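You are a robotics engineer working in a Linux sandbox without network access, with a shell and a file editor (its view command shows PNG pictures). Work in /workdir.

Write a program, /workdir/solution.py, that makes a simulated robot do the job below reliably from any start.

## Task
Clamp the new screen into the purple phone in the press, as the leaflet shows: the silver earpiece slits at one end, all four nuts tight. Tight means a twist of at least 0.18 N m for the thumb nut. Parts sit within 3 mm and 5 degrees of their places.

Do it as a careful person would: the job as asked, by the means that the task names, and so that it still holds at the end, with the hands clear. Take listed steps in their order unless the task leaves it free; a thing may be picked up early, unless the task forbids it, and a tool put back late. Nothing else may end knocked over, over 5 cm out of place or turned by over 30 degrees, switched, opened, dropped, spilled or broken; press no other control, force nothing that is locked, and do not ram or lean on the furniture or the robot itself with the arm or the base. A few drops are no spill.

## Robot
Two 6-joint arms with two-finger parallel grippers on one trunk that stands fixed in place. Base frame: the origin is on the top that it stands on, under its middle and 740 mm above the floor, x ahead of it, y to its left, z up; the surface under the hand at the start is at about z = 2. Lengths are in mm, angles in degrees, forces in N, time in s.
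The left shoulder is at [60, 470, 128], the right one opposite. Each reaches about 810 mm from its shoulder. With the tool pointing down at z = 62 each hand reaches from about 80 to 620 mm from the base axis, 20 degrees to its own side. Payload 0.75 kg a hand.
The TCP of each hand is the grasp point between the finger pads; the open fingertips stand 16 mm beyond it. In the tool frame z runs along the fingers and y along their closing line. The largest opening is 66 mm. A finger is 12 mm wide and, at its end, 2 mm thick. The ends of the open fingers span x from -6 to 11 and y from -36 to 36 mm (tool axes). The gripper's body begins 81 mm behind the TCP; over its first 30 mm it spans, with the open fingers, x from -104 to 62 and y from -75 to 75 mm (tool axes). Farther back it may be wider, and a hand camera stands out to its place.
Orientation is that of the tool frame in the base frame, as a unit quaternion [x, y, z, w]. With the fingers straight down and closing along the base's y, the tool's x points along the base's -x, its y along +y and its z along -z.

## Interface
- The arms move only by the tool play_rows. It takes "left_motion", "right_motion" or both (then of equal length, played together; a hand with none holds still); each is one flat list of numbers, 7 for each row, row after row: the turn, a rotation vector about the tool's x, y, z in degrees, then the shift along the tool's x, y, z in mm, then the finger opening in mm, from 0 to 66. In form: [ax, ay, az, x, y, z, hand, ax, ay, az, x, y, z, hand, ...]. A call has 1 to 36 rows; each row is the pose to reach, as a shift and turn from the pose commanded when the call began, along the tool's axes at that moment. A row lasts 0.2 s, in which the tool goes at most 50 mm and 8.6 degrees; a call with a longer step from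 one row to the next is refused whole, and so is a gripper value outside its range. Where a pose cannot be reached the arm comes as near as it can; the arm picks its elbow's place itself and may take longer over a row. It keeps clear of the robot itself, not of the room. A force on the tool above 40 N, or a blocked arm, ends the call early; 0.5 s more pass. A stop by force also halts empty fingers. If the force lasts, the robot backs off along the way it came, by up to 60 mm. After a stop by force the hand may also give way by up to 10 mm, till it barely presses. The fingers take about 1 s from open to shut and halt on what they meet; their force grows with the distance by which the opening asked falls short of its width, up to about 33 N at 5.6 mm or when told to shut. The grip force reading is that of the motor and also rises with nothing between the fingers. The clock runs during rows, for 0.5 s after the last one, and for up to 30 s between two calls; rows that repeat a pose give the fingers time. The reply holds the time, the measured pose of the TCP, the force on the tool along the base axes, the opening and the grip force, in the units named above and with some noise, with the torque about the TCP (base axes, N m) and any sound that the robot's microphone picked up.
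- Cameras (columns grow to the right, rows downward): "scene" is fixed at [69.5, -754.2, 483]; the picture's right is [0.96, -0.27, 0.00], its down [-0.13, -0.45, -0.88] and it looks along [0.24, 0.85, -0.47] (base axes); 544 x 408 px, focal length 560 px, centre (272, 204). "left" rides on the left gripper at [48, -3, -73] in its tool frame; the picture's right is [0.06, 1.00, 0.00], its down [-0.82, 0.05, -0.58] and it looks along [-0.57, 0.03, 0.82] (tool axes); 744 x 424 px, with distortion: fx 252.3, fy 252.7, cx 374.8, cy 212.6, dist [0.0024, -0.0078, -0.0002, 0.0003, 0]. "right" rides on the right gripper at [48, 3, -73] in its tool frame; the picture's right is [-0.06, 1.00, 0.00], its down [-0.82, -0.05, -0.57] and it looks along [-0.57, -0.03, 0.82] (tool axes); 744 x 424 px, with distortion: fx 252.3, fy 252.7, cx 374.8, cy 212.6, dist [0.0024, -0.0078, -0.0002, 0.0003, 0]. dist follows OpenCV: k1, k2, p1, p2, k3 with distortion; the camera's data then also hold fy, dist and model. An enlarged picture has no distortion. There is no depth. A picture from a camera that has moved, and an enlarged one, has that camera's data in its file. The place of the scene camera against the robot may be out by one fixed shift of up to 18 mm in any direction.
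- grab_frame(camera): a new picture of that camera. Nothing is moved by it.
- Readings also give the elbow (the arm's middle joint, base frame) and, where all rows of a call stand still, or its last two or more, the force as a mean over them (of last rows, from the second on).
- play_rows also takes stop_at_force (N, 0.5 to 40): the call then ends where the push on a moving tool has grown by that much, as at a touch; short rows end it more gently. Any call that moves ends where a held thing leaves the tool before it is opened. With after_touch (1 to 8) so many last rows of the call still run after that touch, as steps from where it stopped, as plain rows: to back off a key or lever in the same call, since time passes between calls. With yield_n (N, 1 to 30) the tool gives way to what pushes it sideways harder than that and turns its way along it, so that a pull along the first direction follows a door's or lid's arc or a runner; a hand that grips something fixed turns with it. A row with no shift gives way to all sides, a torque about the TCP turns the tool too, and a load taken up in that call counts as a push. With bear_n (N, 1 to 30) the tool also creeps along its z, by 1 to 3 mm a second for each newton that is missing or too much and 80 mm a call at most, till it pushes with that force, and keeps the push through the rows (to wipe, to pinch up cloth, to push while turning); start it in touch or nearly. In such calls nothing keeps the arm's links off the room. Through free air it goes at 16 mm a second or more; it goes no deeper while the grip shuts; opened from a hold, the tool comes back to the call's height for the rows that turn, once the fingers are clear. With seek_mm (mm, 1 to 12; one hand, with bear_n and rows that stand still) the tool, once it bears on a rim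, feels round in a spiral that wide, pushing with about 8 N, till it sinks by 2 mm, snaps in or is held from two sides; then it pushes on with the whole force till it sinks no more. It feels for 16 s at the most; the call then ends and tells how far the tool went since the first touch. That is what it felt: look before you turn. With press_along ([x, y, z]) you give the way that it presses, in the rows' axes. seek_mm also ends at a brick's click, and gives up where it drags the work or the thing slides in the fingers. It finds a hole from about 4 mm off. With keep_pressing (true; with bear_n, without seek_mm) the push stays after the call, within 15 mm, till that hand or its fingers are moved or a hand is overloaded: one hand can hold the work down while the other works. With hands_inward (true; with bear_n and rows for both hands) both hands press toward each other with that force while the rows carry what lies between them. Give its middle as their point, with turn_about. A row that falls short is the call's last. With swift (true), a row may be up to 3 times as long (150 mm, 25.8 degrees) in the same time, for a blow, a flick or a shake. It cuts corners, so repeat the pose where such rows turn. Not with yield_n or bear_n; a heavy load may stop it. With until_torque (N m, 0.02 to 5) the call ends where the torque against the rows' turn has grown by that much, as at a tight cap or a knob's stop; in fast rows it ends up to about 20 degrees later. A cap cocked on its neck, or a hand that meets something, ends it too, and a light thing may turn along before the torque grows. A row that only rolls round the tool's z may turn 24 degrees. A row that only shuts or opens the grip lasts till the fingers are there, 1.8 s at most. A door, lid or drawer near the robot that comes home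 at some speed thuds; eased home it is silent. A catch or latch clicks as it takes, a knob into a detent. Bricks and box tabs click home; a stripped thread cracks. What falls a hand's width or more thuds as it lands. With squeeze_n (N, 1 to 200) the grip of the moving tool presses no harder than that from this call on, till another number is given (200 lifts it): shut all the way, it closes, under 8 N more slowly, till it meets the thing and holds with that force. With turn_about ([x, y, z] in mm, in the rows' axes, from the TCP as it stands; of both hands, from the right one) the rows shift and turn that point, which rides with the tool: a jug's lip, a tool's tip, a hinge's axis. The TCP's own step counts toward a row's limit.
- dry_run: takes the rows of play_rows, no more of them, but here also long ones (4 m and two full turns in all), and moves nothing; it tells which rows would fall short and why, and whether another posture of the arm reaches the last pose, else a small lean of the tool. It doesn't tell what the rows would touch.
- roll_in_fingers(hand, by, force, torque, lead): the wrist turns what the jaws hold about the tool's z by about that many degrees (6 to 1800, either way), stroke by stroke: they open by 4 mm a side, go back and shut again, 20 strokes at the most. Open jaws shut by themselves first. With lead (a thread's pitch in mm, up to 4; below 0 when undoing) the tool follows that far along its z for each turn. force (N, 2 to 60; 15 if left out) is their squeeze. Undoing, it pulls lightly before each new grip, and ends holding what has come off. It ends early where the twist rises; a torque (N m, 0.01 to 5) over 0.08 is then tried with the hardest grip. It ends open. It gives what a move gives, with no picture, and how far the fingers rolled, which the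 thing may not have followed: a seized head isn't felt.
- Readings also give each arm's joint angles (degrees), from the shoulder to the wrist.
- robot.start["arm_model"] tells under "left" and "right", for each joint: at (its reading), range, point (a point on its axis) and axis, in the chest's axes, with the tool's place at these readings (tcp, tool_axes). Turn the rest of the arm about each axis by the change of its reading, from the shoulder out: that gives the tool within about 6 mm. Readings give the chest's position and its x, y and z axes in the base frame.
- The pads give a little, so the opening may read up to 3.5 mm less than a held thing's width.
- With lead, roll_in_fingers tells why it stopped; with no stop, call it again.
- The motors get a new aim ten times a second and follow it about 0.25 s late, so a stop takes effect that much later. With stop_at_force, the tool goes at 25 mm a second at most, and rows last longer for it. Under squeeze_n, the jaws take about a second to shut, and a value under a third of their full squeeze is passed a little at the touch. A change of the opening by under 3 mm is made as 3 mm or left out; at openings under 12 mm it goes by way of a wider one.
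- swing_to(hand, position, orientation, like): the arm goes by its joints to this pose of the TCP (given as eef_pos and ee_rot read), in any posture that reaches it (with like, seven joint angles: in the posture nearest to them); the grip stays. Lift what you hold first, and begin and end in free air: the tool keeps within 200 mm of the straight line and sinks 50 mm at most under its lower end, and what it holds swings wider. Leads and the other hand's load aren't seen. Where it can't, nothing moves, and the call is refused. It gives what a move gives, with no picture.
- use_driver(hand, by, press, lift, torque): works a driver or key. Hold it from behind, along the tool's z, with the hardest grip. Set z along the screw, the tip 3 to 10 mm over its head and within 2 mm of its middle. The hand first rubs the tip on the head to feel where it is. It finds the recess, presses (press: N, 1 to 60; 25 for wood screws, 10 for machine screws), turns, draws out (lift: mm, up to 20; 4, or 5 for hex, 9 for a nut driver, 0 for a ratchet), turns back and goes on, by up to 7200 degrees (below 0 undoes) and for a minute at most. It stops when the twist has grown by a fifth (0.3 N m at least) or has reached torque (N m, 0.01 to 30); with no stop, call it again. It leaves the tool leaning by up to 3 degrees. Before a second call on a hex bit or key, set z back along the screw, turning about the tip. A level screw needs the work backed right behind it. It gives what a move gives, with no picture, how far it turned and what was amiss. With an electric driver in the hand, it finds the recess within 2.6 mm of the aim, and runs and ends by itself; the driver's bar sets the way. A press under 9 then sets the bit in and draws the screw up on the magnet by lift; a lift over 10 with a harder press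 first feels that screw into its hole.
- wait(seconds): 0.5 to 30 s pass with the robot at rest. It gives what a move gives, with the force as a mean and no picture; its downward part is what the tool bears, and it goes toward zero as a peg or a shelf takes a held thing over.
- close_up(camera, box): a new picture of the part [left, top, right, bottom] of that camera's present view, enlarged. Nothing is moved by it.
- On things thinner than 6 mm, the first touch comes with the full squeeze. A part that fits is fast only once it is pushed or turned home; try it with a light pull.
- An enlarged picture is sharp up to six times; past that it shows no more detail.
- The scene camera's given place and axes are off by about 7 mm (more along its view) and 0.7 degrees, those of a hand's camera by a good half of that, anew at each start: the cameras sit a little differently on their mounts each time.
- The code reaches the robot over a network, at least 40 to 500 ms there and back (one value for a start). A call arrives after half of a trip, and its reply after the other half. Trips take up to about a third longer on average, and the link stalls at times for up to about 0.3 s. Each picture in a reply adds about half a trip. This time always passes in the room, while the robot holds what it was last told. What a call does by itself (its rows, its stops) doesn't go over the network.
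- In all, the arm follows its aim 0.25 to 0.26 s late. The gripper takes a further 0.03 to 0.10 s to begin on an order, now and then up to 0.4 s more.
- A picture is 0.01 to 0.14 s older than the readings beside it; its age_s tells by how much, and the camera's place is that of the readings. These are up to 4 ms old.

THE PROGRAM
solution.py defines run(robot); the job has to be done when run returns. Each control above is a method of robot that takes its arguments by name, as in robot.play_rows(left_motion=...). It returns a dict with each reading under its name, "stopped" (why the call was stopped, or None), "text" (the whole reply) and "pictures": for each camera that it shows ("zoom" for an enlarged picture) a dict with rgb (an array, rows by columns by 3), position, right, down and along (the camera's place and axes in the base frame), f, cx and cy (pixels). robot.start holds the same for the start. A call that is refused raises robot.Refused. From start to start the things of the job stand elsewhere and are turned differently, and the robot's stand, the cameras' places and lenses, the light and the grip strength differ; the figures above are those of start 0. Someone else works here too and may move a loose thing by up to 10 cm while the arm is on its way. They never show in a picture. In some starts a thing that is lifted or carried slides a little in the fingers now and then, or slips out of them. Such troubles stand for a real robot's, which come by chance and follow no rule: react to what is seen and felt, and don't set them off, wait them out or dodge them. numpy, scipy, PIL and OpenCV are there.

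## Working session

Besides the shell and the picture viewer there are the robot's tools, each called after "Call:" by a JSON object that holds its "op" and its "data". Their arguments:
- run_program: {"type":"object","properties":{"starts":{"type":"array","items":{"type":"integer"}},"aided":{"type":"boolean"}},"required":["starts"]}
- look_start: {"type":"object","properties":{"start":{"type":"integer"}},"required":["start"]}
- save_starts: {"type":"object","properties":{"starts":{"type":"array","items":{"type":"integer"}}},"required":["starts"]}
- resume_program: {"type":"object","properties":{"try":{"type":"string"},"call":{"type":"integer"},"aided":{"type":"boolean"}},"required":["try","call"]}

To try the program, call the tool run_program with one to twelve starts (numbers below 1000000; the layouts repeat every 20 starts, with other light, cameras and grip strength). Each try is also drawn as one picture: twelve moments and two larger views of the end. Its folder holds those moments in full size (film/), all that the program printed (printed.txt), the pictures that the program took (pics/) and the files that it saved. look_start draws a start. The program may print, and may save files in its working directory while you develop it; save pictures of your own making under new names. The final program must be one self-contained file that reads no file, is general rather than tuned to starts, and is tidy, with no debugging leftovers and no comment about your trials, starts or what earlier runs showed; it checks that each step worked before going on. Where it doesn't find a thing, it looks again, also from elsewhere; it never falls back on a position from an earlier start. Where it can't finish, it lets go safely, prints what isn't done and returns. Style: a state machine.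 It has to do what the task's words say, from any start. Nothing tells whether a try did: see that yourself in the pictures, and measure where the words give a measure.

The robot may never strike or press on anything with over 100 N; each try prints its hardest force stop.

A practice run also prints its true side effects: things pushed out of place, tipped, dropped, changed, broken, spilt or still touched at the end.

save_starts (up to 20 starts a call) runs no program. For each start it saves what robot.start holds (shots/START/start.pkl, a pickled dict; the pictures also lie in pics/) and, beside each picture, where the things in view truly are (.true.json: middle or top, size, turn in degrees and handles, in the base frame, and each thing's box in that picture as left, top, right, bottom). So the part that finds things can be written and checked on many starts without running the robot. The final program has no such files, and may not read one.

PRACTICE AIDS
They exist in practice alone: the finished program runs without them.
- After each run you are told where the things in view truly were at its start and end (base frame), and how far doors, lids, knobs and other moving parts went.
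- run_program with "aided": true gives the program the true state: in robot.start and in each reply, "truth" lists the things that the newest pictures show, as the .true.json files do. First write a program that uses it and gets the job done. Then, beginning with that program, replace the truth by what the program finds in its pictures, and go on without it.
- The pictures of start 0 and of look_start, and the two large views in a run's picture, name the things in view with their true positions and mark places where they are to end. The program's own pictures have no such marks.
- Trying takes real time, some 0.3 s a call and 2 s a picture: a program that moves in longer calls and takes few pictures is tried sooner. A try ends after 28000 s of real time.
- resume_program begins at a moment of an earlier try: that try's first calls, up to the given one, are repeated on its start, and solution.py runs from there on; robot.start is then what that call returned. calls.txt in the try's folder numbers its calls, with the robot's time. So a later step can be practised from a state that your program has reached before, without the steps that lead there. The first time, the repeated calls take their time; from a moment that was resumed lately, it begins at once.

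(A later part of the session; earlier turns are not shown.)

```bash
cd /workdir && cat src/g_plan.py src/e_parts.py
```

```text
# ---------------------------------------------------------------------------------------------
# Choosing the next move
# ---------------------------------------------------------------------------------------------

FINGER_ROOM = 12.0


class Carry:
    """One trip of a part: with which arm and grip, and to which place of the press or spot of the table.

    grip is the hand's pose in the part's frame; goal is the part's pose in the press's frame.
    With a shift, the part is not lifted but dragged that far.
    """

    def __init__(self, cost, arm=None, part=None, grip=None, goal=None, place=None, shift=None):
        self.cost, self.arm, self.part, self.grip, self.goal, self.place = cost, arm, part, grip, goal, place
        self.shift, self.tries = shift, 0


class Planner:
    """Finds the easiest trip for one part, by way of a free spot where one grip will not do."""

    def __init__(self, bench, part):
        self.bench, self.part, self.kind = bench, part, part.kind
        self.obstacles, self.strains = bench.obstacles(without=part), {}

    def strain(self, arm, hand, rise, gap=WIDEST):
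        """How awkward it is to take the pose from so much higher; infinite where it cannot be done."""
        key = (arm.name, rise, gap, *np.round(hand[:3], 2).flat)
        if key not in self.strains:
            self.strains[key] = np.inf
            if tilt_of(hand) > 147 and self.bench.allows(arm, raised(hand, rise)) and self.bench.allows(arm, hand):
                room = clearance(hand, min(self.kind.width + FINGER_ROOM, gap), self.obstacles)
                q = arm.joints_for(raised(hand, rise))
                mishaps = sum(np.linalg.norm(gap_between(hand, other) * (2, 2, 1, 1, 1, 0.3)) < 20
                              for other in self.bench.mishaps)
                if room > 0.5 and q[2] > 26:
                    self.strains[key] = (1.5 * max(5 - room, 0) + 0.3 * max(55 - q[2], 0) + 0.3 * max(q[2] - 140, 0)
                                         + 0.4 * max(abs(q[5]) - 150, 0) + 0.005 * abs(q[5]) + 1.5 * mishaps)
        return self.strains[key]

    def carry(self, start, goals):
        """The easiest trip from a pose to one of the goals, each given as (place or None, pose in the press)."""
        best, press = Carry(np.inf), self.bench.press
        for arm, (grip, oddness) in itertools.product(self.bench.arms, self.kind.grips):
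            taking = oddness + self.strain(arm, start @ grip, 15)
            for (place, goal), turn in itertools.product(goals, range(0, 360, self.kind.period)):
                if taking >= best.cost:
                    break
                hand = press @ goal @ flat(yaw=turn) @ grip
                looking_away = (hand[:2, 0] @ (press[:2, 3] - hand[:2, 3])) / 50 * (place is not None)
                cost = taking + self.strain(arm, hand, self.kind.entry + 8) + 2 + looking_away
                if cost < best.cost:
                    best = Carry(cost, arm, self.part, grip, goal @ flat(yaw=turn), place)
        return best

    def free_spots(self):
        """Level spots with room round them, those nearest to both arms first."""
        size, origin = self.kind.shape.radius, self.bench.origin
        low = self.obstacles[self.obstacles[:, 2] < 80, :2]
        spots = []
        for spot in itertools.product(range(-180, 200, 20), range(-280, 281, 20)):
            inside = min(*(spot - MAT_LOW), *(MAT_HIGH - spot))
            on_press = (np.abs(spot) < (75, 110)).all()
            on_part = any(part.covers(origin + (*spot, 0), self.bench.press, 0) for part in self.bench.parts)
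            room = np.linalg.norm(low - origin[:2] - spot, axis=1).min()
            if abs(inside) > size + 3 and room > size + 14 and not on_press and not on_part and origin[0] + spot[0] > 70:
                spots.append(origin + (*spot, 2.0 * (inside > 0)))
        return sorted(spots, key=lambda spot: max(np.linalg.norm(spot - arm.shoulder) for arm in self.bench.arms))

    def places(self):
        return [(place, self.bench.place_for(self.kind, place)) for place in self.bench.open_places(self.kind)]

    def by_way_of_table(self):
        best, tried = Carry(np.inf), 0
        for spot, yaw in itertools.product(self.free_spots(), range(0, self.kind.period, 30)):
            frame = self.kind.turned(flat(*(spot - self.kind.shape.middle * (1, 1, 0))), yaw)
            first = self.carry(self.part.stance, [(None, inverse(self.bench.press) @ frame)])
            if first.cost < best.cost:
                first.cost += self.carry(frame, self.places()).cost
                best = min(best, first, key=lambda carry: carry.cost)
            tried += np.isfinite(best.cost)
            if tried > 60:
                break
        return best

    def drag(self, shift):
        """The easiest way to drag the part by a shift."""
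        start, best = self.part.stance, Carry(np.inf)
        for arm, touch in itertools.product(self.bench.arms, self.kind.touches):
            cost = sum(self.strain(arm, flat(*step) @ start @ touch, 15, 0) for step in (0 * shift, shift))
            best = min(best, Carry(cost, arm, self.part, touch, shift=shift), key=lambda carry: carry.cost)
        return best

    def by_dragging(self):
        """The easiest drag that gets the part away from what hinders the fingers."""
        start, best = self.part.stance, Carry(np.inf)
        local = apply(inverse(start), self.obstacles)
        beside = self.obstacles[(local[:, 2] > 2) & (local[:, 2] < 40) & ~self.kind.spans(local, 0)]
        for bearing in range(0, 360, 30):
            for distance in (10, 20, 35, 50):
                shift = rz(bearing)[:2, 0] * distance
                if self.kind.spans(apply(inverse(flat(*shift) @ start), beside), 0).any():
                    break
                drag, moved = self.drag(shift), flat(*shift) @ start
                taking = min(oddness + self.strain(arm, moved @ grip, 15)
                             for arm in self.bench.arms for grip, oddness in self.kind.grips)
                drag.cost += distance / 10 + min(self.carry(moved, self.places()).cost, taking + 15)
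                best = min(best, drag, key=lambda carry: carry.cost)
        return best


def next_carry(bench, kind):
    """The easiest trip that brings some part of a kind nearer to its place, or None."""
    planners = [Planner(bench, part) for part in bench.loose(kind)]
    if not planners:
        return None
    trips = [[planner.carry(planner.part.stance, [place]) for place in planner.places()] for planner in planners]
    pairs = linear_sum_assignment([[min(trip.cost, 100) for trip in row] for row in trips])
    best = min((trips[row][column] for row, column in zip(*pairs)), key=lambda carry: carry.cost)
    for (way_round, extra), planner in itertools.product(((Planner.by_way_of_table, 4), (Planner.by_dragging, 16)), planners):
        if best.cost > extra + 8:
            detour = way_round(planner)
            detour.cost += extra
            best = min(best, detour, key=lambda carry: carry.cost)
    return best if np.isfinite(best.cost) else None
# ---------------------------------------------------------------------------------------------
# The press and the parts. The press's frame lies in the middle of its top face, y along its length.
# ---------------------------------------------------------------------------------------------

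PRESS_TOP, BOLT_TOP, THREAD_START, NUT_SEAT, PITCH = 18.0, 49.65, 46.6, 41.5, 1.0
CORNERS = ((1, 1), (-1, 1), (-1, -1), (1, -1))
BOLTS = [(46.0 * x, 32.0 * y) for x, y in CORNERS]
PEGS = [(37.8 * x, 70.8 * y) for x, y in CORNERS]
SLIT_AT = 53.9


def press_shape():
    shape = Shape().prism(rounded(129.5, 199.5, 5.3, steps=3), -15.5, -0.7, 6)
    shape.ring(rounded(59.67, 125.46, 6.3, steps=3), 0, 4, 'line')
    for bolt, peg in zip(BOLTS, PEGS):
        shape.ring(polygon(2.08, 10, bolt), BOLT_TOP, 2, 'mark', 'bolt').solid(polygon(2.9, 8, bolt), 0, 48)
        shape.walls(polygon(3.02, 24, bolt), 35, 47.3, 3, 'bolt').ring(rounded(3.73, 3.73, 0, peg), 8.7, 1.5, 'mark', 'peg')
    return shape


def bolt_shape():
    """A bolt's end: its flat tip, the shank's outline and the far side of the round shoulder between them."""
    shape = Shape((0, 0, BOLT_TOP)).ring(polygon(2.08, 20), BOLT_TOP, 1, 'mark').walls(polygon(3.02, 24), 42.5, 47.3, 0.7)
    shoulder = polygon(2.75, 24)
    for a, b in zip(shoulder, np.roll(shoulder, -1, 0)):
        shape.edge((*a, 48.6), (*b, 48.6), [unit(np.r_[-(a + b), -1])] * 2, 1)
    return shape


def stop_shape():
    outline = np.array([(7.0, 7), (-20, 7), (-20, -7), (-7, -7), (-7, -20), (7, -20)])
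    shape = Shape((-6.5, -6.5, 11)).ring(outline, 11, 1.5).ring(outline, 0, 3, 'foot')
    shape.ring(rounded(6.63, 6.63, 0), 11, 1.5, 'mark')
    return shape.solid(rounded(27, 14, 0, (-6.5, 0)), 0, 11).solid(rounded(14, 27, 0, (0, -6.5)), 0, 11)


def purple_edge(inside, outside):
    return inside @ (0.5, -1, 0.5) > np.maximum(outside @ (0.5, -1, 0.5), 0) + 3


def slab_shape(length, width, height, radius, colour):
    outline = rounded(length, width, radius)
    return Shape((0, 0, height), lambda inside, outside: colour(inside)).ring(outline, height, 3).solid(outline, 0, height - 0.1)


def phone_shape():
    outline = rounded(126.65, 60.35, 7.8)
    shape = Shape((0, 0, 6.6), purple_edge).ring(outline, 6.6, 3).solid(outline, 0, 4.8)
    shape.ring(rounded(65.46, 43.3, 2, (-6.95, 0), 1), 5.27, 3, 'mark')
    shape.ring(rounded(10.7, 25.5, 0.5, (53.1, 0), 1), 5, 3, 'mark')
    return shape.ring(rounded(4.3, 17.8, 1.9, (53.7, 0), 2), 5, 2, 'mark', 'slit')


def screen_shape():
    return slab_shape(122, 56.26, 2.95, 5.8, dark).ring(rounded(4.2, 18.4, 2, (SLIT_AT, 0), 2), 2.95, 2, 'mark', 'slit')


def plate_shape():
    outline, knob = rounded(120, 116, 0), polygon(16, 24)
    shape = Shape((0, 0, 10)).ring(outline, 10, 5).ring(outline, 0, 5, 'foot')
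    for x, y in BOLTS:
        shape.ring(polygon(4.2, 12, (y, x)), 10, 3, 'mark')
    return shape.ring(knob, 33.5, 4).ring(knob, 19, 4, 'foot').solid(knob, 19, 33.5)


def ring_shape(radius, sides, bottom, top, hole):
    outline = polygon(radius, sides)
    shape = Shape((0, 0, top)).prism(outline, bottom, top, 1.3).walls(outline, bottom + 1, top - 1, 2)
    return shape.ring(polygon(hole, 20), top, 2, 'mark')


def yellow(view):
    red, green, blue = cv2.split(view)
    return (blue < 0.5 * red) & (green > 0.55 * red) & (red > 60)


def red(view):
    return (view[..., 0] > 1.8 * view[..., 1]) & (view[..., 0] > 50)


def blue(view):
    return (view[..., 2] > 1.6 * view[..., 0]) & (view[..., 2] > 60)


def dark(view):
    return view.max(2) < 100


def pierced(view):
    """Small dark spots in something white."""
    filled = cv2.morphologyEx(view[..., 2], cv2.MORPH_CLOSE, np.ones((7, 7), np.uint8))
    return (filled > 135) & (view[..., 2] < 0.62 * filled)


class Kind:
    """One kind of part: how it looks, how it is held and where it goes.

    sign: (test of the colour, height, least and most area) of the patch by which it is spotted.
    period: the turn after which it fits its place again.
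    holds: (x, y, yaw) of the grips; tips: how far over its underside the fingertips go.
    places: its poses in the press; entry: how far over its place it meets what guides it.
    floor: how far over its place the fingertips have to stay; from there it drops in.
    """

    def __init__(self, name, shape, sign, period, holds, width, tips, places, entry, squeeze=20, lean=20, floor=0):
        self.name, self.shape, self.sign, self.period = name, shape, sign, period
        self.width, self.tips, self.places, self.entry, self.squeeze = width, tips, places, entry, squeeze
        self.height, self.floor = shape.points[:, 2].max(), floor
        self.grips = [(hand_down((x, y, tips + 0.12 * max(abs(tilt) - 4, 0)), yaw, tilt) @ flat(x=-3),
                       0.2 * abs(tilt) + 4 * (abs(x) > 10))
                      for x, y, yaw in holds for tilt in (0, 4, -4, 10, -10, 20, -20, 30, -30) if abs(tilt) <= lean]
        self.touches = [hand_down((*shape.middle[:2], self.height), yaw) @ flat(x=-TIP_ASIDE) for yaw in range(0, 360, 45)]

    def turned(self, frame, yaw):
        """The frame turned about the middle of the shape."""
        return frame @ flat(*self.shape.middle, yaw) @ flat(*-self.shape.middle)

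    def squashed(self, width):
        """The same kind, as it looks when the fingers squash it to a width."""
        kind, shape = copy.copy(self), copy.copy(self.shape)
        kind.shape, shape.points = shape, shape.points * (1, width / self.width, 1)
        return kind

    def box(self, frame, margin):
        """The corners of a box round the part."""
        low, high = self.shape.points.min(0), self.shape.points.max(0)
        return apply(frame, list(itertools.product(*zip(low - (margin, margin, 0), high + (margin, margin, 0)))))

    def spans(self, points, margin):
        """Which points, given in the part's frame, lie over or under it."""
        outline = self.shape.points[:, :2]
        return ((points[..., :2] > outline.min(0) - margin) & (points[..., :2] < outline.max(0) + margin)).all(-1)

    def misplacement(self, frame, goal):
        """How far a pose is off a goal: sideways, in height, in tilt and in turn."""
        gap = inverse(goal) @ frame
        turn = abs(wrapped(yaw_of(gap), self.period)) * (self.period > 90)
        return np.array([np.linalg.norm(gap[:2, 3]), gap[2, 3], tilt_of(gap), turn])

    def fills(self, width):
        """Whether shut fingers with this opening can have the part between them."""
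        return self.width - 5.5 < width < self.width + 2.2


ACROSS = [(x, 0, yaw) for x in (0, 25, -25) for yaw in (0, 180)]
ALL_ROUND = [(0, 0, yaw) for yaw in range(0, 360, 30)]
STOP = Kind('corner stop', stop_shape(), (yellow, 11, 200, 2200), 360,
            [(0, -6.5, 0), (0, -6.5, 180), (-6.5, 0, 90), (-6.5, 0, 270)], 27, 3.0,
            [flat(*peg, 0, 90 * k) for k, peg in enumerate(PEGS)], 9.0, lean=30)
BASE_PAD = Kind('base pad', slab_shape(124.7, 58.85, 4.3, 6.8, red), (red, 10, 4500, 12000), 180,
                ACROSS, 59, 1.2, [flat(yaw=-90)], 11.0, squeeze=14, lean=10)
PHONE = Kind('phone', phone_shape(), (dark, 8, 1700, 4200), 360,
             ACROSS, 60, 1.8, [flat(z=5, yaw=-90)], 6.0, squeeze=30, lean=10)
SCREEN = Kind('screen', screen_shape(), (dark, 10, 3500, 11000), 360,
              ACROSS, 56.5, 0.6, [flat(z=10.5, yaw=-90)], 2.5, squeeze=14, lean=4, floor=2.5)
TOP_PAD = Kind('top pad', slab_shape(120.3, 56, 6.9, 6.8, blue), (blue, 10, 4500, 12000), 180,
               ACROSS, 56, 2.0, [flat(z=13.5, yaw=-90)], 4.5, squeeze=14)
PLATE = Kind('pressure plate', plate_shape(), (dark, 32, 550, 1900), 180,
             ALL_ROUND, 32, 20.0, [flat(z=20.3, yaw=-90)], BOLT_TOP - 20.3, squeeze=30)
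SPACER = Kind('spacer', ring_shape(9, 20, 0, 10, 3.64), (pierced, 12, 8, 110), 30,
              ALL_ROUND, 18, 2.0, [flat(*bolt, 31.5) for bolt in BOLTS], BOLT_TOP - 31.5, floor=4.5)
NUT = Kind('thumb nut', ring_shape(13, 12, 4, 14, 3.35), STOP.sign, 30,
           ALL_ROUND, 25, 2.5, [flat(*bolt, THREAD_START) for bolt in BOLTS], BOLT_TOP - THREAD_START)
LEAFLET_ORDER = (STOP, BASE_PAD, PHONE, SCREEN, TOP_PAD, PLATE, SPACER, NUT)
PRESS, BOLT = press_shape(), bolt_shape()
RIM = Shape((0, 0, 8)).ring(rounded(123.9, 58.36, 6.8), 8, 3, 'line')
SLIT = Shape((SLIT_AT, 0, 8.45)).ring(rounded(4.2, 18.4, 2, (SLIT_AT, 0), 2), 8.45, 1.5, 'mark')


class Part:
    """A part that has been found. Once it is in the press, its frame is kept in the press's frame."""

    def __init__(self, kind, frame):
        self.kind, self.frame, self.place = kind, frame, None
        self.tries, self.inspected = 0, False

    @property
    def stance(self):
        """The pose that grips refer to: level, unless the part clearly leans on something."""
        return self.frame if np.radians(tilt_of(self.frame)) * self.kind.shape.radius > 3 else levelled(self.frame)

    def frame_in(self, press):
        return self.frame if self.place is None else press @ self.frame

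    def covers(self, spot, press, margin):
        return self.kind.spans(apply(inverse(self.frame_in(press)), spot), margin)


def slit_shows(shot, shape, frame):
    """1 if the bright earpiece slit shows where a pose has it, -1 if it does not, 0 if that end is hidden."""
    level = shape.points[shape.group == 'slit'][0, 2]
    spots = apply(frame, [(SLIT_AT + 1.5 * x, y, level) for x in range(-5, 6) for y in (-5, 0, 5)])
    grey = shot.colours(shot.pixels(spots)).reshape(11, 9).mean(1)
    if (grey[3:-3] - np.maximum(grey[:-6], grey[6:])).max() > 60:
        return 1
    return -int(shot.shows(spots[9:-9]).all())


def locate(shot, kind, guess, radius, turn, spread=(4, 4, 6, 4, 4, 4)):
    """Finds a part within radius and turn of a guess. Returns the best fit, which may be a poor one."""
    shape, small = kind.shape, kind.shape.radius < 30
    step = 6 if small else 3
    reach = min(turn, kind.period / 2)
    guesses = [kind.turned(guess, yaw) for yaw in step * np.arange(-(reach // step), reach // step + 1)]
    matches = match(shot, shape, guesses, radius, 0.6 if small else 1.2)
    starts = [frame for _, frame in matches[:3]] + [guess]
    best = max((Fit([shot], shape, start, spread) for start in starts), key=lambda fit: fit.merit)
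    if 'slit' in shape.group:
        other = kind.turned(best.frame, 180)
        if slit_shows(shot, shape, other) > slit_shows(shot, shape, best.frame):
            return Fit([shot], shape, other, spread)
    return best


def locate_press(shot, guess):
    """The best fit of the press near a guess whose height is well known."""
    starts = (guess, match(shot, PRESS, [guess], 10, 1.0)[0][1])
    fits = [Fit([shot], PRESS, guess, (0.3, 0.3, 0.6, 3, 3, 0.4), start, reaches)
            for start in starts for reaches in ((3, 2, 2), (8, 4, 2))]
    return max(fits, key=lambda fit: fit.count - 5 * (fit.frame[2, 3] - guess[2, 3]) ** 2)


def search_press(shot, guess, radius, turn, rise, accept):
    """The first accepted fit of the press within radius, turn and rise of a guess, or None."""
    guesses = [guess @ flat(z=z, yaw=yaw) for z in range(-rise, rise + 1, 12) for yaw in range(-turn, turn + 1, 4)]
    fits = (Fit([shot], PRESS, start, (4, 4, 4, 20, 20, 20), reaches=(10, 6, 4, 2))
            for _, start in match(shot, PRESS, guesses, radius, 3)[:10])
    return next(filter(accept, fits), None)


def screen_seat(shot, phone):
    """Whether the screen lies within the phone's rim, and else the shift that should bring it there."""
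    rim = Fit([shot], RIM, phone, (0.3, 0.3, 1, 2, 2, 0.5), reaches=(10, 6, 4, 2))
    slit = Fit([shot], SLIT, match(shot, SLIT, [rim.frame], 10, 0.4)[0][1], (0.01, 0.01, 0.01, 3, 3, 0.01))
    offset = (inverse(rim.frame) @ slit.frame)[:2, 3] + (0.5, 0)
    seated = rim.quality > 0.8 and slit.quality > 0.7 and (np.abs(offset) < (1.2, 0.9)).all()
    return seated, -phone[:2, :2] @ (offset + 1.5 * np.sign(offset))
```

```bash
cd /workdir && cat src/d_arm.py dev/wrap.py
```

```text
# ---------------------------------------------------------------------------------------------
# The arms. A hand's frame has the tool's axes and lies on the roll axis, level with the fingertips.
# ---------------------------------------------------------------------------------------------

UPPER_ARM, FOREARM, WRIST = np.array([59.5, 0.0, 300.0]), 300.0, 199.75
TIP_BEYOND, TIP_ASIDE, WIDEST = 17.2, 4.2, 66.0
JOINT_LOW, JOINT_HIGH = np.array([-120, -90, 20, -80, 12, -172]), np.array([120, 66, 172, 80, 122, 172])
JOINT_LEVER = np.radians([450, 450, 400, 217, 217, 60])
JOINT_FRICTION = np.array([0.25, 0.66, 0.42, 0.12, 0.22, 0.28])
JOINT_SAG = np.array([0, 0.17, 0.16, 1.0, 1.0, 0])
SIDEWAYS = np.array([1, 0, 0, 1, 0, 1])

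# What the readings miss: joint offsets, bending under weight, the hand's turn and shift, the base's tilt.
ERROR_SPREAD = np.r_[1.2, 1.2, 1.2, 2.5, 2.5, 2.5, 0.1, 0.1, 0.3, 0.3, 0.4, 0.4, 0.4, 1.2, 1.2, 1.2, 0.3, 0.3]


class Setback(Exception):
    """A step did not work out, and has to be begun anew."""


def tool_at(q):
    """The TCP's pose, from the shoulder, at the joint angles q."""
    upper = rz(q[0]) @ ry(q[1])
    fore = upper @ ry(q[2])
    axes = fore @ rz(q[3]) @ ry(q[4]) @ rz(q[5])
    return pose(axes, upper @ UPPER_ARM + FOREARM * fore[:, 2] + WRIST * axes[:, 2])


def joints_at(tool):
    """The elbow-up joint angles for a TCP pose; out of reach, the elbow comes out straight."""
    wrist, upper = tool[:3, 3] - WRIST * tool[:3, 2], np.linalg.norm(UPPER_ARM)
    bend = np.arccos(np.clip((wrist @ wrist - upper ** 2 - FOREARM ** 2) / (2 * upper * FOREARM), -1, 1))
    crank = np.arctan2(UPPER_ARM[0], UPPER_ARM[2])
    rise = np.arctan2(np.hypot(*wrist[:2]), wrist[2]) - np.arctan2(np.sin(bend), upper / FOREARM + np.cos(bend))
    q = np.degrees([np.arctan2(wrist[1], wrist[0]), rise - crank, bend + crank])
    rest = (rz(q[0]) @ ry(q[1] + q[2])).T @ tool[:3, :3]
    pitch = np.arccos(np.clip(rest[2, 2], -1, 1))
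    return np.r_[q, np.degrees([np.arctan2(rest[1, 2], rest[0, 2]), pitch, np.arctan2(rest[2, 1], -rest[2, 0])])]


def weight_torques(q):
    """The torque in N m that the arm's weight puts on each joint."""
    (s1, sf, s3, s4), (c1, cf, c3, c4) = (f(np.radians([q[1], q[1] + q[2], q[3], q[4]])) for f in (np.sin, np.cos))
    elbow = 3.44 * sf + 0.7 * (cf * c3 * s4 + sf * c4)
    return np.array([0, 0.94 * c1 + 5.85 * s1 + elbow, elbow, -0.7 * sf * s3 * s4, 0.7 * (sf * c3 * c4 + cf * s4), 0])


def finger_edges(gap):
    """The fingers' edges that the hand's own camera sees, in the hand's frame."""
    shape, faces = Shape(), (-UP, -UP)
    for side in (1, -1):
        def spot(x, y, z=0.0):
            return np.array([TIP_ASIDE + x, side * (gap / 2 + y), z])
        shape.edge(spot(4.2, -0.065), spot(-4.2, -0.065), faces, 0.8)
        shape.edge(spot(-5.5, 0, -1.5), spot(-17.33, 3.31, -34), faces, 2.0)
        shape.edge(spot(5.23, 2.28, -1.5), spot(9.35, 12.95, -24), faces, 1.5)
    return shape


class Arm:
    """One arm with its gripper and camera, moved by what is known of its errors and its joints' friction."""

    def __init__(self, robot, name):
        self.robot, self.name = robot, name
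        self.side = side = 1 if name == 'left' else -1
        self.shoulder = np.array([60.0, 470.0 * side, 128.0])
        axes = [[0.0593 * side, -0.8174, -0.5729], [0.9982, 0.0491 * side, 0.0332 * side], [0, -0.5739, 0.8189]]
        self.lens = pose(Rotation.from_matrix(axes).as_matrix(), (48, -3 * side, -73 - TIP_BEYOND))
        picture = robot.start['pictures'][name]
        self.focal, self.centre = picture['f'], np.array([picture['cx'], picture['cy']])
        self.half_size = np.array(picture['rgb'].shape[1::-1]) / 2
        self.gain = np.full(3, 170.0 / np.percentile(picture['rgb'], 75))
        self.errors = np.zeros(len(ERROR_SPREAD))
        self.bias, self.trim = np.zeros(6), np.zeros(6)
        self.read(robot.start)
        self.opening, self.aim, self.slack = WIDEST, None, np.zeros(3)

    # The model

    def fixings(self, errors):
        base = pose(turn_of((*errors[16:18], 0)), self.shoulder)
        return base, pose(turn_of(errors[10:13]), errors[13:16] + TIP_BEYOND * UP)

    def hand_at(self, q, errors=None):
        errors = self.errors if errors is None else errors
        base, tips = self.fixings(errors)
        return base @ tool_at(q + errors[:6] + np.r_[0, errors[6:10], 0] * weight_torques(q)) @ tips

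    def joints_for(self, hand):
        base, tips = self.fixings(self.errors)
        q = joints_at(inverse(base) @ hand @ inverse(tips)) - self.errors[:6]
        return q - np.r_[0, self.errors[6:10], 0] * weight_torques(q)

    def reaches(self, hand):
        q = self.joints_for(hand)
        return ((q > JOINT_LOW) & (q < JOINT_HIGH)).all() and q[2] + self.errors[2] > 15

    @property
    def hand(self):
        return self.hand_at(self.q)

    def read(self, reply):
        angles = np.delete(reply[self.name + '_joint angles'], 2) * np.where(SIDEWAYS, -self.side, 1)
        self.q = joints_at(pose(tool_at(angles)[:3, :3], reply[self.name + '_eef_pos'] - self.shoulder))
        self.width, self.twist = reply[self.name + '_grip_width'], reply[self.name + '_wrist_torque'][2]
        return reply

    # Moves

    def resting_aim(self, q):
        """The command under which no joint is urged away from q."""
        return q + self.bias - JOINT_SAG * weight_torques(q)

    def take_aim(self):
        """Commands the present pose anew, so that the pose which rows start from is known."""
        aim = self.resting_aim(self.q)
        tool = flat(*self.shoulder) @ tool_at(aim)
        turn = Rotation.from_matrix(tool[:3, :3]).as_quat()
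        self.read(self.robot.swing_to(hand=self.name, position=tool[:3, 3].tolist(), orientation=turn.tolist()))
        self.aim = aim

    def play(self, aims, **options):
        """Commands the joint angles one after the other, a row each."""
        if self.aim is None:
            self.take_aim()
        steps = [self.aim]
        for aim in aims:
            leap = np.abs(gap_between(tool_at(aim), tool_at(steps[-1])))
            parts = int(max(np.linalg.norm(leap[:3]) / 8, np.linalg.norm(leap[3:]) / 46)) + 1
            steps += list(np.linspace(steps[-1], aim, parts + 1)[1:])
        for first in range(1, len(steps), 36):
            shifts = [inverse(tool_at(self.aim)) @ tool_at(aim) for aim in steps[first:first + 36]]
            rows = np.concatenate([np.r_[vector_of(shift[:3, :3]), shift[:3, 3], self.opening] for shift in shifts])
            reply = self.read(self.robot.play_rows(**{self.name + '_motion': rows.tolist()}, **options))
            self.aim = steps[first + len(shifts) - 1]
            if reply['stopped']:
                self.aim = None
                raise Setback(f'the {self.name} arm was stopped: {reply["stopped"]}')
            if 'out of reach' in reply['text']:
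                self.take_aim()

    def follow(self, path, free=True):
        """Leads the joints along a path against their friction; in free air it learns from the miss."""
        moving = np.abs(np.array(path) - self.q).max(0) * JOINT_LEVER > 0.2
        path = np.where(moving, path, self.q)
        ways = np.sign(np.diff(path, axis=0, prepend=[self.q]))
        aims = [self.resting_aim(q) + way * JOINT_FRICTION for q, way in zip(path, ways)]
        self.play(aims + aims[-1:] + [self.resting_aim(path[-1])])
        if free:
            self.bias += 0.15 * np.clip(path[-1] - self.q, -0.4, 0.4) * moving

    def straight(self, start, end, pace):
        """The joint path of a straight move between two hand poses, pace mm a row."""
        gap = gap_between(end, start)
        rows = int(max(np.linalg.norm(gap[:3]) / 6, np.linalg.norm(gap[3:]) / pace)) + 1
        return [self.joints_for(nudged(start, gap * share)) for share in np.arange(1, rows + 1) / rows]

    def move(self, hand, pace=15.0, free=True):
        if not self.reaches(hand):
            raise Setback(f'the {self.name} arm cannot reach a pose')
        self.follow(self.straight(self.hand, hand, pace), free)

    def hover(self, hand, within, tries=6):
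        """Comes down to a pose, each joint always from the same side, until it is met within so many mm.

        The joints stay loaded, so that `sink` can go on from here without any lost motion.
        """
        if not self.reaches(hand):
            raise Setback(f'the {self.name} arm cannot reach a pose')
        q, top = self.joints_for(hand), self.joints_for(raised(hand, 6))
        ways = np.sign(q - top + 0.03 * SIDEWAYS)[[5, 1, 2, 3, 4, 5]]
        path = [top - 0.3 * ways * SIDEWAYS] * 2 + [top, (top + q) / 2, q]
        for attempt in range(tries):
            back = np.sign(path[0] - self.q)
            self.play([self.resting_aim(step) + self.trim + way * JOINT_FRICTION
                       for step, way in zip(path, [back, back, ways, ways, ways])])
            self.trim += max(0.8 / (attempt + 1), 0.35) * np.clip(q - self.q, -0.6, 0.6)
            miss = gap_between(hand, self.hand)
            if np.linalg.norm(miss * (0.5, 0.5, 1, 1, 1, 0.25)) < within * (1 + 0.1 * attempt):
                break
        outward, spot = rz(q[0])[:, 0], tool_at(q)[:3, 3]
        amends = 0.6 * (miss[3:] @ outward * outward + miss[5] * UP)
        easing = np.radians(ways[0] * JOINT_FRICTION[0]) * np.cross(UP, spot)
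        self.slack = tool_at(self.aim)[:3, 3] - spot + amends - easing

    def sink(self, hand, pace=3.0):
        """Goes on from a hover to a pose under it, by a pure shift. Returns how far the hand stays over it."""
        start, end = tool_at(self.aim), tool_at(self.joints_for(hand))[:3, 3] + self.slack
        rows = int(np.linalg.norm(end - start[:3, 3]) / pace) + 1
        self.play([joints_at(pose(start[:3, :3], spot)) for spot in np.linspace(start[:3, 3], end, rows + 1)[1:]])
        return self.hand[2, 3] - hand[2, 3]

    def lower(self, hand, within):
        """Sinks to a pose, and on by what is missing until it is less than `within` over it. Returns that height."""
        extra = -0.4
        while True:
            over = self.sink(raised(hand, -extra)) - extra
            if over < within or extra > 2.5:
                return over
            extra += np.clip(over, 0.8, 1.5)

    def rub(self, hand, shift):
        """Sinks from a hover until something near the pose holds the hand up, and slides on it by a shift."""
        for depth in np.arange(2, 10, 1.5):
            if self.sink(raised(hand, -depth)) > 2.5:
                break
        aim, goal = raised(hand, -depth), self.hand[:2, 3] + shift
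        for _ in range(6):
            if np.linalg.norm(goal - self.hand[:2, 3]) > 0.8:
                aim = flat(*(goal - self.hand[:2, 3])) @ aim
                self.sink(aim)

    def wiggle(self, radial, tangential):
        """Circles the command level round its place, so that a part which bears on an edge slides off it."""
        start = tool_at(self.aim)
        angles = np.radians(np.arange(180, 541, 45))
        circle = np.c_[radial * np.cos(angles), tangential * np.sin(angles), 0 * angles] @ rz(self.q[0]).T
        self.play([joints_at(flat(*step) @ start) for step in (*circle, np.zeros(3))])

    def roll(self, by, pace=22.0, dip=0.0, **options):
        """Dips the hand and turns the wrist alone, pace degrees a row. Returns why it was stopped, or None."""
        if self.aim is None:
            self.take_aim()
        turns = np.linspace(0, by, min(int(abs(by) / pace) + 2, 36))
        rows = [value for turn in turns for value in (0, 0, turn, 0, 0, dip, self.opening)]
        reply = self.read(self.robot.play_rows(**{self.name + '_motion': rows}, **options))
        followed = not reply['stopped'] and 'out of reach' not in reply['text']
        self.aim = joints_at(tool_at(self.aim) @ flat(z=dip, yaw=by)) if followed else None
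        return reply['stopped']

    def set_fingers(self, opening, **options):
        """Opens or shuts the fingers, with the arm at ease where it is."""
        self.opening = min(opening, WIDEST)
        if self.aim is None:
            self.read(self.robot.play_rows(**{self.name + '_motion': [0] * 6 + [self.opening]}, **options))
        else:
            self.play([self.resting_aim(self.q)], **options)

    # Pictures

    def shoot(self, points=None, gap=None):
        """A picture from the hand's camera, enlarged round some points if given; gap is that of the fingers."""
        if points is None:
            picture = self.robot.grab_frame(camera=self.name)['pictures'][self.name]
        else:
            local = apply(inverse(self.hand @ self.lens), points)
            pixels = self.focal * local[:, :2] / np.maximum(local[:, 2:], 20) + self.centre
            low, high = (np.clip(end, 0, 2 * self.half_size) for end in (pixels.min(0), pixels.max(0)))
            half = np.clip(max((high - low) / 2 / self.half_size), 1 / 5, 0.99) * self.half_size
            middle = np.clip((low + high) / 2, half, 2 * self.half_size - half)
            box = np.r_[middle - half, middle + half].clip(0).tolist()
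            picture = self.robot.close_up(camera=self.name, box=box)['pictures']['zoom']
        shot = Shot(picture, self.gain, self.hand @ self.lens)
        if gap != 0:
            self.mask_fingers(shot, self.width if gap is None else gap)
        return shot

    def mask_fingers(self, shot, gap):
        outline = np.array([(6, -0.8, 1), (-6, -0.8, 1), (-20.6, 3.2, -40), (13.3, 21.4, -40), (13.3, 50, -40), (6, 2.4, 1)])
        for side in (1, -1):
            corners = apply(self.hand, (outline + (TIP_ASIDE, gap / 2, 0)) * (1, side, 1))
            near, far, inner, knee, wide, outer = shot.pixels(corners)
            down, out = 12 * (inner - far), 12 * (wide - knee)
            shot.mask([near, far, far + down, knee + out + down, knee + out, knee, outer])

    def find_fingers(self):
        """Finds where the camera truly sits against the fingertips. Returns whether they were seen well."""
        shape = finger_edges(self.width)
        shot = self.shoot(apply(self.hand, [(0, y, z) for y in (-45, 45) for z in (-20, 20)]), gap=0)
        shot.camera = pose(rx(180), (0, 0, 0)) @ self.lens
        guesses = [pose(rx(180), shot.camera[:3, 2] * depth) for depth in np.arange(-24, 25, 1.5)]
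        fits = [Fit([shot], shape, guess, (0.1, 0.1, 0.1, 9, 9, 9))
                for _, guess in match(shot, shape, guesses, 14, 0.5)[:4]]
        best = max(fits, key=lambda fit: fit.count)
        if best.quality > 0.6:
            self.lens = flat(*-(rx(180) @ best.frame[:3, 3])) @ self.lens
        return best.quality > 0.6


def calibrate(arms, sightings, press):
    """Solves for the arms' errors and the press's pose, so that all sightings of the press agree.

    A sighting is (arm, joint angles, the press's pose in the camera's frame, weights of its six misfits).
    """
    count = len(ERROR_SPREAD)

    def unpack(values):
        errors = {arm.name: values[3 + k * count:3 + (k + 1) * count] for k, arm in enumerate(arms)}
        return flat(*values[:2], press[2, 3], values[2]), errors

    def misfits(values):
        guess, errors = unpack(values)
        return np.concatenate([weights @ gap_between(arm.hand_at(q, errors[arm.name]) @ arm.lens @ seen, guess)
                               for arm, q, seen, weights in sightings])

    values = np.concatenate([[*press[:2, 3], yaw_of(press)]] + [arm.errors for arm in arms])
    prior = np.r_[np.zeros(3), np.tile(ERROR_SPREAD, len(arms)) ** -2]
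    for sweep in range(4):
        misfit = misfits(values)
        slopes = np.array([misfits(values + 1e-4 * step) - misfit for step in np.eye(len(values))]).T / 1e-4
        size = np.linalg.norm(misfit.reshape(-1, 6), axis=1)
        trust = np.repeat(1 / (1 + (size / 4) ** 2 * (sweep > 1)), 6)
        normal = slopes.T @ (trust[:, None] * slopes) + np.diag(prior)
        values = values - np.linalg.solve(normal, slopes.T @ (trust * misfit) + prior * values)
    press, errors = unpack(values)
    for arm in arms:
        arm.errors = errors[arm.name]
    return press

# ======================================================================= DEV WRAPPER
import pickle, io, time, base64, zlib, traceback, sys
np.set_printoptions(precision=2, suppress=True, linewidth=220)
class Dev:
    calls = 0; log = []; lines = []; shots = []; robot = None; t = 0; cps = {}; truth = {}; job = None
def note(*a): Dev.lines.append(f'[{Dev.calls} {Dev.t:.0f}] ' + ' '.join(str(x) for x in a))
_print = print
def print(*a): note('PRINT', *a); _print(f'[{Dev.calls}]', *a)
class Proxy:
    def __init__(s, robot): s._r = robot; s.start = robot.start; s.Refused = robot.Refused
    def __getattr__(s, name):
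        f = getattr(s._r, name)
        def g(**kw):
            try: r = f(**kw)
            except s.Refused as e: note('REFUSED', name, e); raise
            Dev.calls += 1; Dev.t = r.get('t', Dev.t) or Dev.t
            odd = {k: v for k, v in r.items() if not k.startswith(('left_', 'right_', 'chest', 'text', 'pictures', 'truth')) and k not in ('t', 'taken') and v is not None and 'joints allow' not in k and 'cx and cy' not in k}
            if odd: note('ODD', name, odd)
            Dev.log.append((Dev.calls, name, kw, {k: v for k, v in r.items() if k not in ('pictures',)}))
            return r
        return g
def shape_name(shape): return next((k.name for k in LEAFLET_ORDER if k.shape is shape), 'press' if shape is PRESS else 'bolt' if shape is BOLT else 'other')
class Pk(pickle.Pickler):
    def persistent_id(s, o):
        if isinstance(o, Proxy): return 'robot'
        if isinstance(o, Kind): return 'kind:' + o.name
        if isinstance(o, type) and o.__module__ == Job.__module__: return 'class:' + o.__name__
class Up(pickle.Unpickler):
    def persistent_load(s, p):
        return Dev.robot if p == 'robot' else globals()[p[6:]] if p.startswith('class:') else next(k for k in LEAFLET_ORDER if k.name == p[5:])
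def freeze(o):
    b = io.BytesIO(); Pk(b).dump(o); return b.getvalue()
def patch(cls, name, after=None, before=None):
    f = getattr(cls, name)
    def g(self, *a, **k):
        st = before(self, *a, **k) if before else None
        r = f(self, *a, **k)
        if after: after(self, r, st, *a, **k)
        return r
    g.__name__ = name; setattr(cls, name, g)
def _shot(arm, shot, st, *a, **k):
    shot.rec = dict(call=Dev.calls, arm=arm.name, gain=arm.gain.copy(), camera=shot.camera, hand=arm.hand, q=arm.q, mask=cv2.imencode('.png', shot.masked)[1], fits=[]); Dev.shots.append(shot.rec)
def _fit(fit, r, st, shots, shape, guess, spread, *a, **k):
    for s in shots:
        if hasattr(s, 'rec'): s.rec['camera'] = s.camera; s.rec['solids'] = s.solids; s.rec['fits'].append((shape_name(shape), fit.frame, fit.quality, fit.count, guess, spread))
    if shape is PRESS and sys._getframe(2).f_code.co_name == '<genexpr>': note('  press', f'q{fit.quality:.2f} n{fit.count}', gap_between(fit.frame, Dev.job.bench.press), 'sd', fit.spread)
_locate = locate
def locate(shot, kind, guess, *a, **k):
    fit = _locate(shot, kind, guess, *a, **k); note('  locate', kind.name, f'q{fit.quality:.2f} n{fit.count}', fit.frame[:3, 3], 'gap', gap_between(fit.frame, guess), f'tilt {tilt_of(fit.frame):.1f}'); return fit
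_lp = locate_press
def locate_press(shot, guess):
    fit = _lp(shot, guess); note('  press', f'q{fit.quality:.2f} n{fit.count}', gap_between(fit.frame, guess), 'sd', fit.spread[3:]); return fit
def _follow(arm, r, q0, path, *a, **k):
    last = Dev.log[-1][3]
    note('  move', arm.name[0], len(path), 'to', arm.hand[:3, 3].round(1), 'dq', (path[-1] - q0).round(1), 'miss', gap_between(arm.hand, arm.hand_at(path[-1])), 'F', last[arm.name + '_force'], 'w', arm.width)
    Dev.log[-1][3]['follow'] = dict(arm=arm.name, q0=q0, path=np.array(path), q=arm.q, bias=arm.bias.copy(), a=a, k=k)
patch(Arm, 'shoot', _shot); patch(Fit, '__init__', _fit); patch(Arm, 'follow', _follow, lambda arm, *a, **k: arm.q.copy())
def _hover(arm, r, c0, hand, *a, **k):
    note('  hover', Dev.calls - c0, 'miss', gap_between(arm.hand, hand), 'trim', arm.trim + arm.bias, 'F', Dev.log[-1][3][arm.name + '_force'])
    Dev.log[-1][3]['hover'] = dict(arm=arm.name, hand=hand, aim=arm.aim, q=arm.q, ways=np.sign(arm.joints_for(hand) - arm.joints_for(raised(hand, 6)) + 0.03 * SIDEWAYS)[[5, 1, 2, 3, 4, 5]])
patch(Arm, 'hover', _hover, lambda arm, *a, **k: Dev.calls)
patch(Arm, 'sink', lambda arm, r, st, hand, *a, **k: note('  sink z', round(hand[2, 3], 1), 'miss', gap_between(arm.hand, hand), 'F', Dev.log[-1][3][arm.name + '_force'], 'w', arm.width))
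patch(Arm, 'wiggle', lambda arm, r, st, *a, **k: note('  wiggle', a, 'moved', gap_between(arm.hand, st), 'F', Dev.log[-1][3][arm.name + '_force']), lambda arm, *a, **k: arm.hand)
patch(Arm, 'roll', lambda arm, r, st, *a, **k: note('  roll', np.round(a), k, 'q5', st[5].round(), arm.q[5].round(1), 'lag', None if arm.aim is None else (arm.aim - arm.q)[5].round(2), 'at', arm.hand[:3, 3].round(1), 'T', Dev.log[-1][3][arm.name + '_wrist_torque'], 'F', Dev.log[-1][3][arm.name + '_force'], 'w', arm.width, r or ''), lambda arm, *a, **k: arm.q)
patch(Arm, 'set_fingers', lambda arm, r, st, *a, **k: note('  fingers', a, k, 'w', arm.width, 'grip', Dev.log[-1][3][arm.name + '_grasp_force']))
_mis = Kind.misplacement
def _misplacement(kind, frame, goal):
    r = _mis(kind, frame, goal)
    if sys._getframe(1).f_code.co_name in ('inspect', 'insert'): note('  MIS', sys._getframe(1).f_code.co_name, kind.name, r, gap_between(frame, goal)[3:])
    return r
Kind.misplacement = _misplacement
_seated = screen_seat
def screen_seat(shot, phone):
    r = _seated(shot, phone); shot.rec['phone'] = phone; note('  SEATED', r); return r
patch(Job, 'see_bolt', lambda job, r, st, held: note('  BOLT', gap_between(r, job.bench.press)[3:5], 'q%.2f n%d' % Dev.shots[-1]['fits'][-1][2:4]))
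patch(Job, 'twist_nut', lambda job, r, st: note('  TWIST', round(r, 2), 'friction', np.median(job.idle_twists or [0]), [round(100 * e[3][job.carry.arm.name + '_wrist_torque'][2]) for e in Dev.log if e[0] > st + 1][:-1]), lambda job: Dev.calls)
def _reach(job, r, st, place):
    arm = job.carry.arm; note('  NUT', place, 'height', None if r is None else round(r, 2), 'press', job.bench.press[:2, 3], 'strokes', job.strokes, 'round', job.rounds)
patch(Job, 'reach_nut', _reach, lambda job, place: 99)
def _state(name):
    def before(job):
        c = job.carry
        note('STATE', name, *((c.part.kind.name, c.arm.name, 'place', c.place, f'cost {c.cost:.1f}', 'lean', round(180 - tilt_of(c.grip)), 'shift', c.shift, 'at', c.grip[:2, 3]) if name == 'approach' else ()))
        Dev.cps[(Dev.calls, name)] = freeze(job)
        if STOP_AT and STOP_AT(job, name): raise KeyboardInterrupt
    patch(Job, name, None, before)
STOP_AT = None; RESUME = []; EXPERIMENT = None
#SETTINGS
import inspect as _i
for _n in 'prepare measure_arms survey choose approach grasp bring align insert release inspect recover finish seek run_down tighten put_down drag'.split():
    if hasattr(Job, _n): _state(_n)
def run(robot):
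    Dev.robot = Proxy(robot); t0 = time.time()
    try:
        if RESUME:
            st = robot.start; here = np.r_[st['left_eef_pos'], st['right_eef_pos'], st['t']] if 'left_eef_pos' in st else None
            Dev.calls, name, blob, _ = min(RESUME, key=lambda e: 0 if here is None else np.abs(here - e[3]).sum()); Dev.job = job = Up(io.BytesIO(zlib.decompress(base64.b64decode(blob)))).load()
            EXPERIMENT(job) if EXPERIMENT else job.run(getattr(job, name))
        else:
            Dev.job = job = Job(Dev.robot); job.run()
    except KeyboardInterrupt: pass
    except Exception: print(traceback.format_exc())
    finally:
        Dev.cps[(Dev.calls, 'end')] = freeze(Dev.job)
        _print('calls', Dev.calls, 'sim', round(Dev.t), 'real', round(time.time() - t0), 'cpu', round(time.process_time()))
        open('notes.txt', 'w').write('\n'.join(Dev.lines) + '\n')
        pickle.dump(dict(log=Dev.log, shots=Dev.shots, cps=Dev.cps), open('dev.pkl', 'wb'))
```

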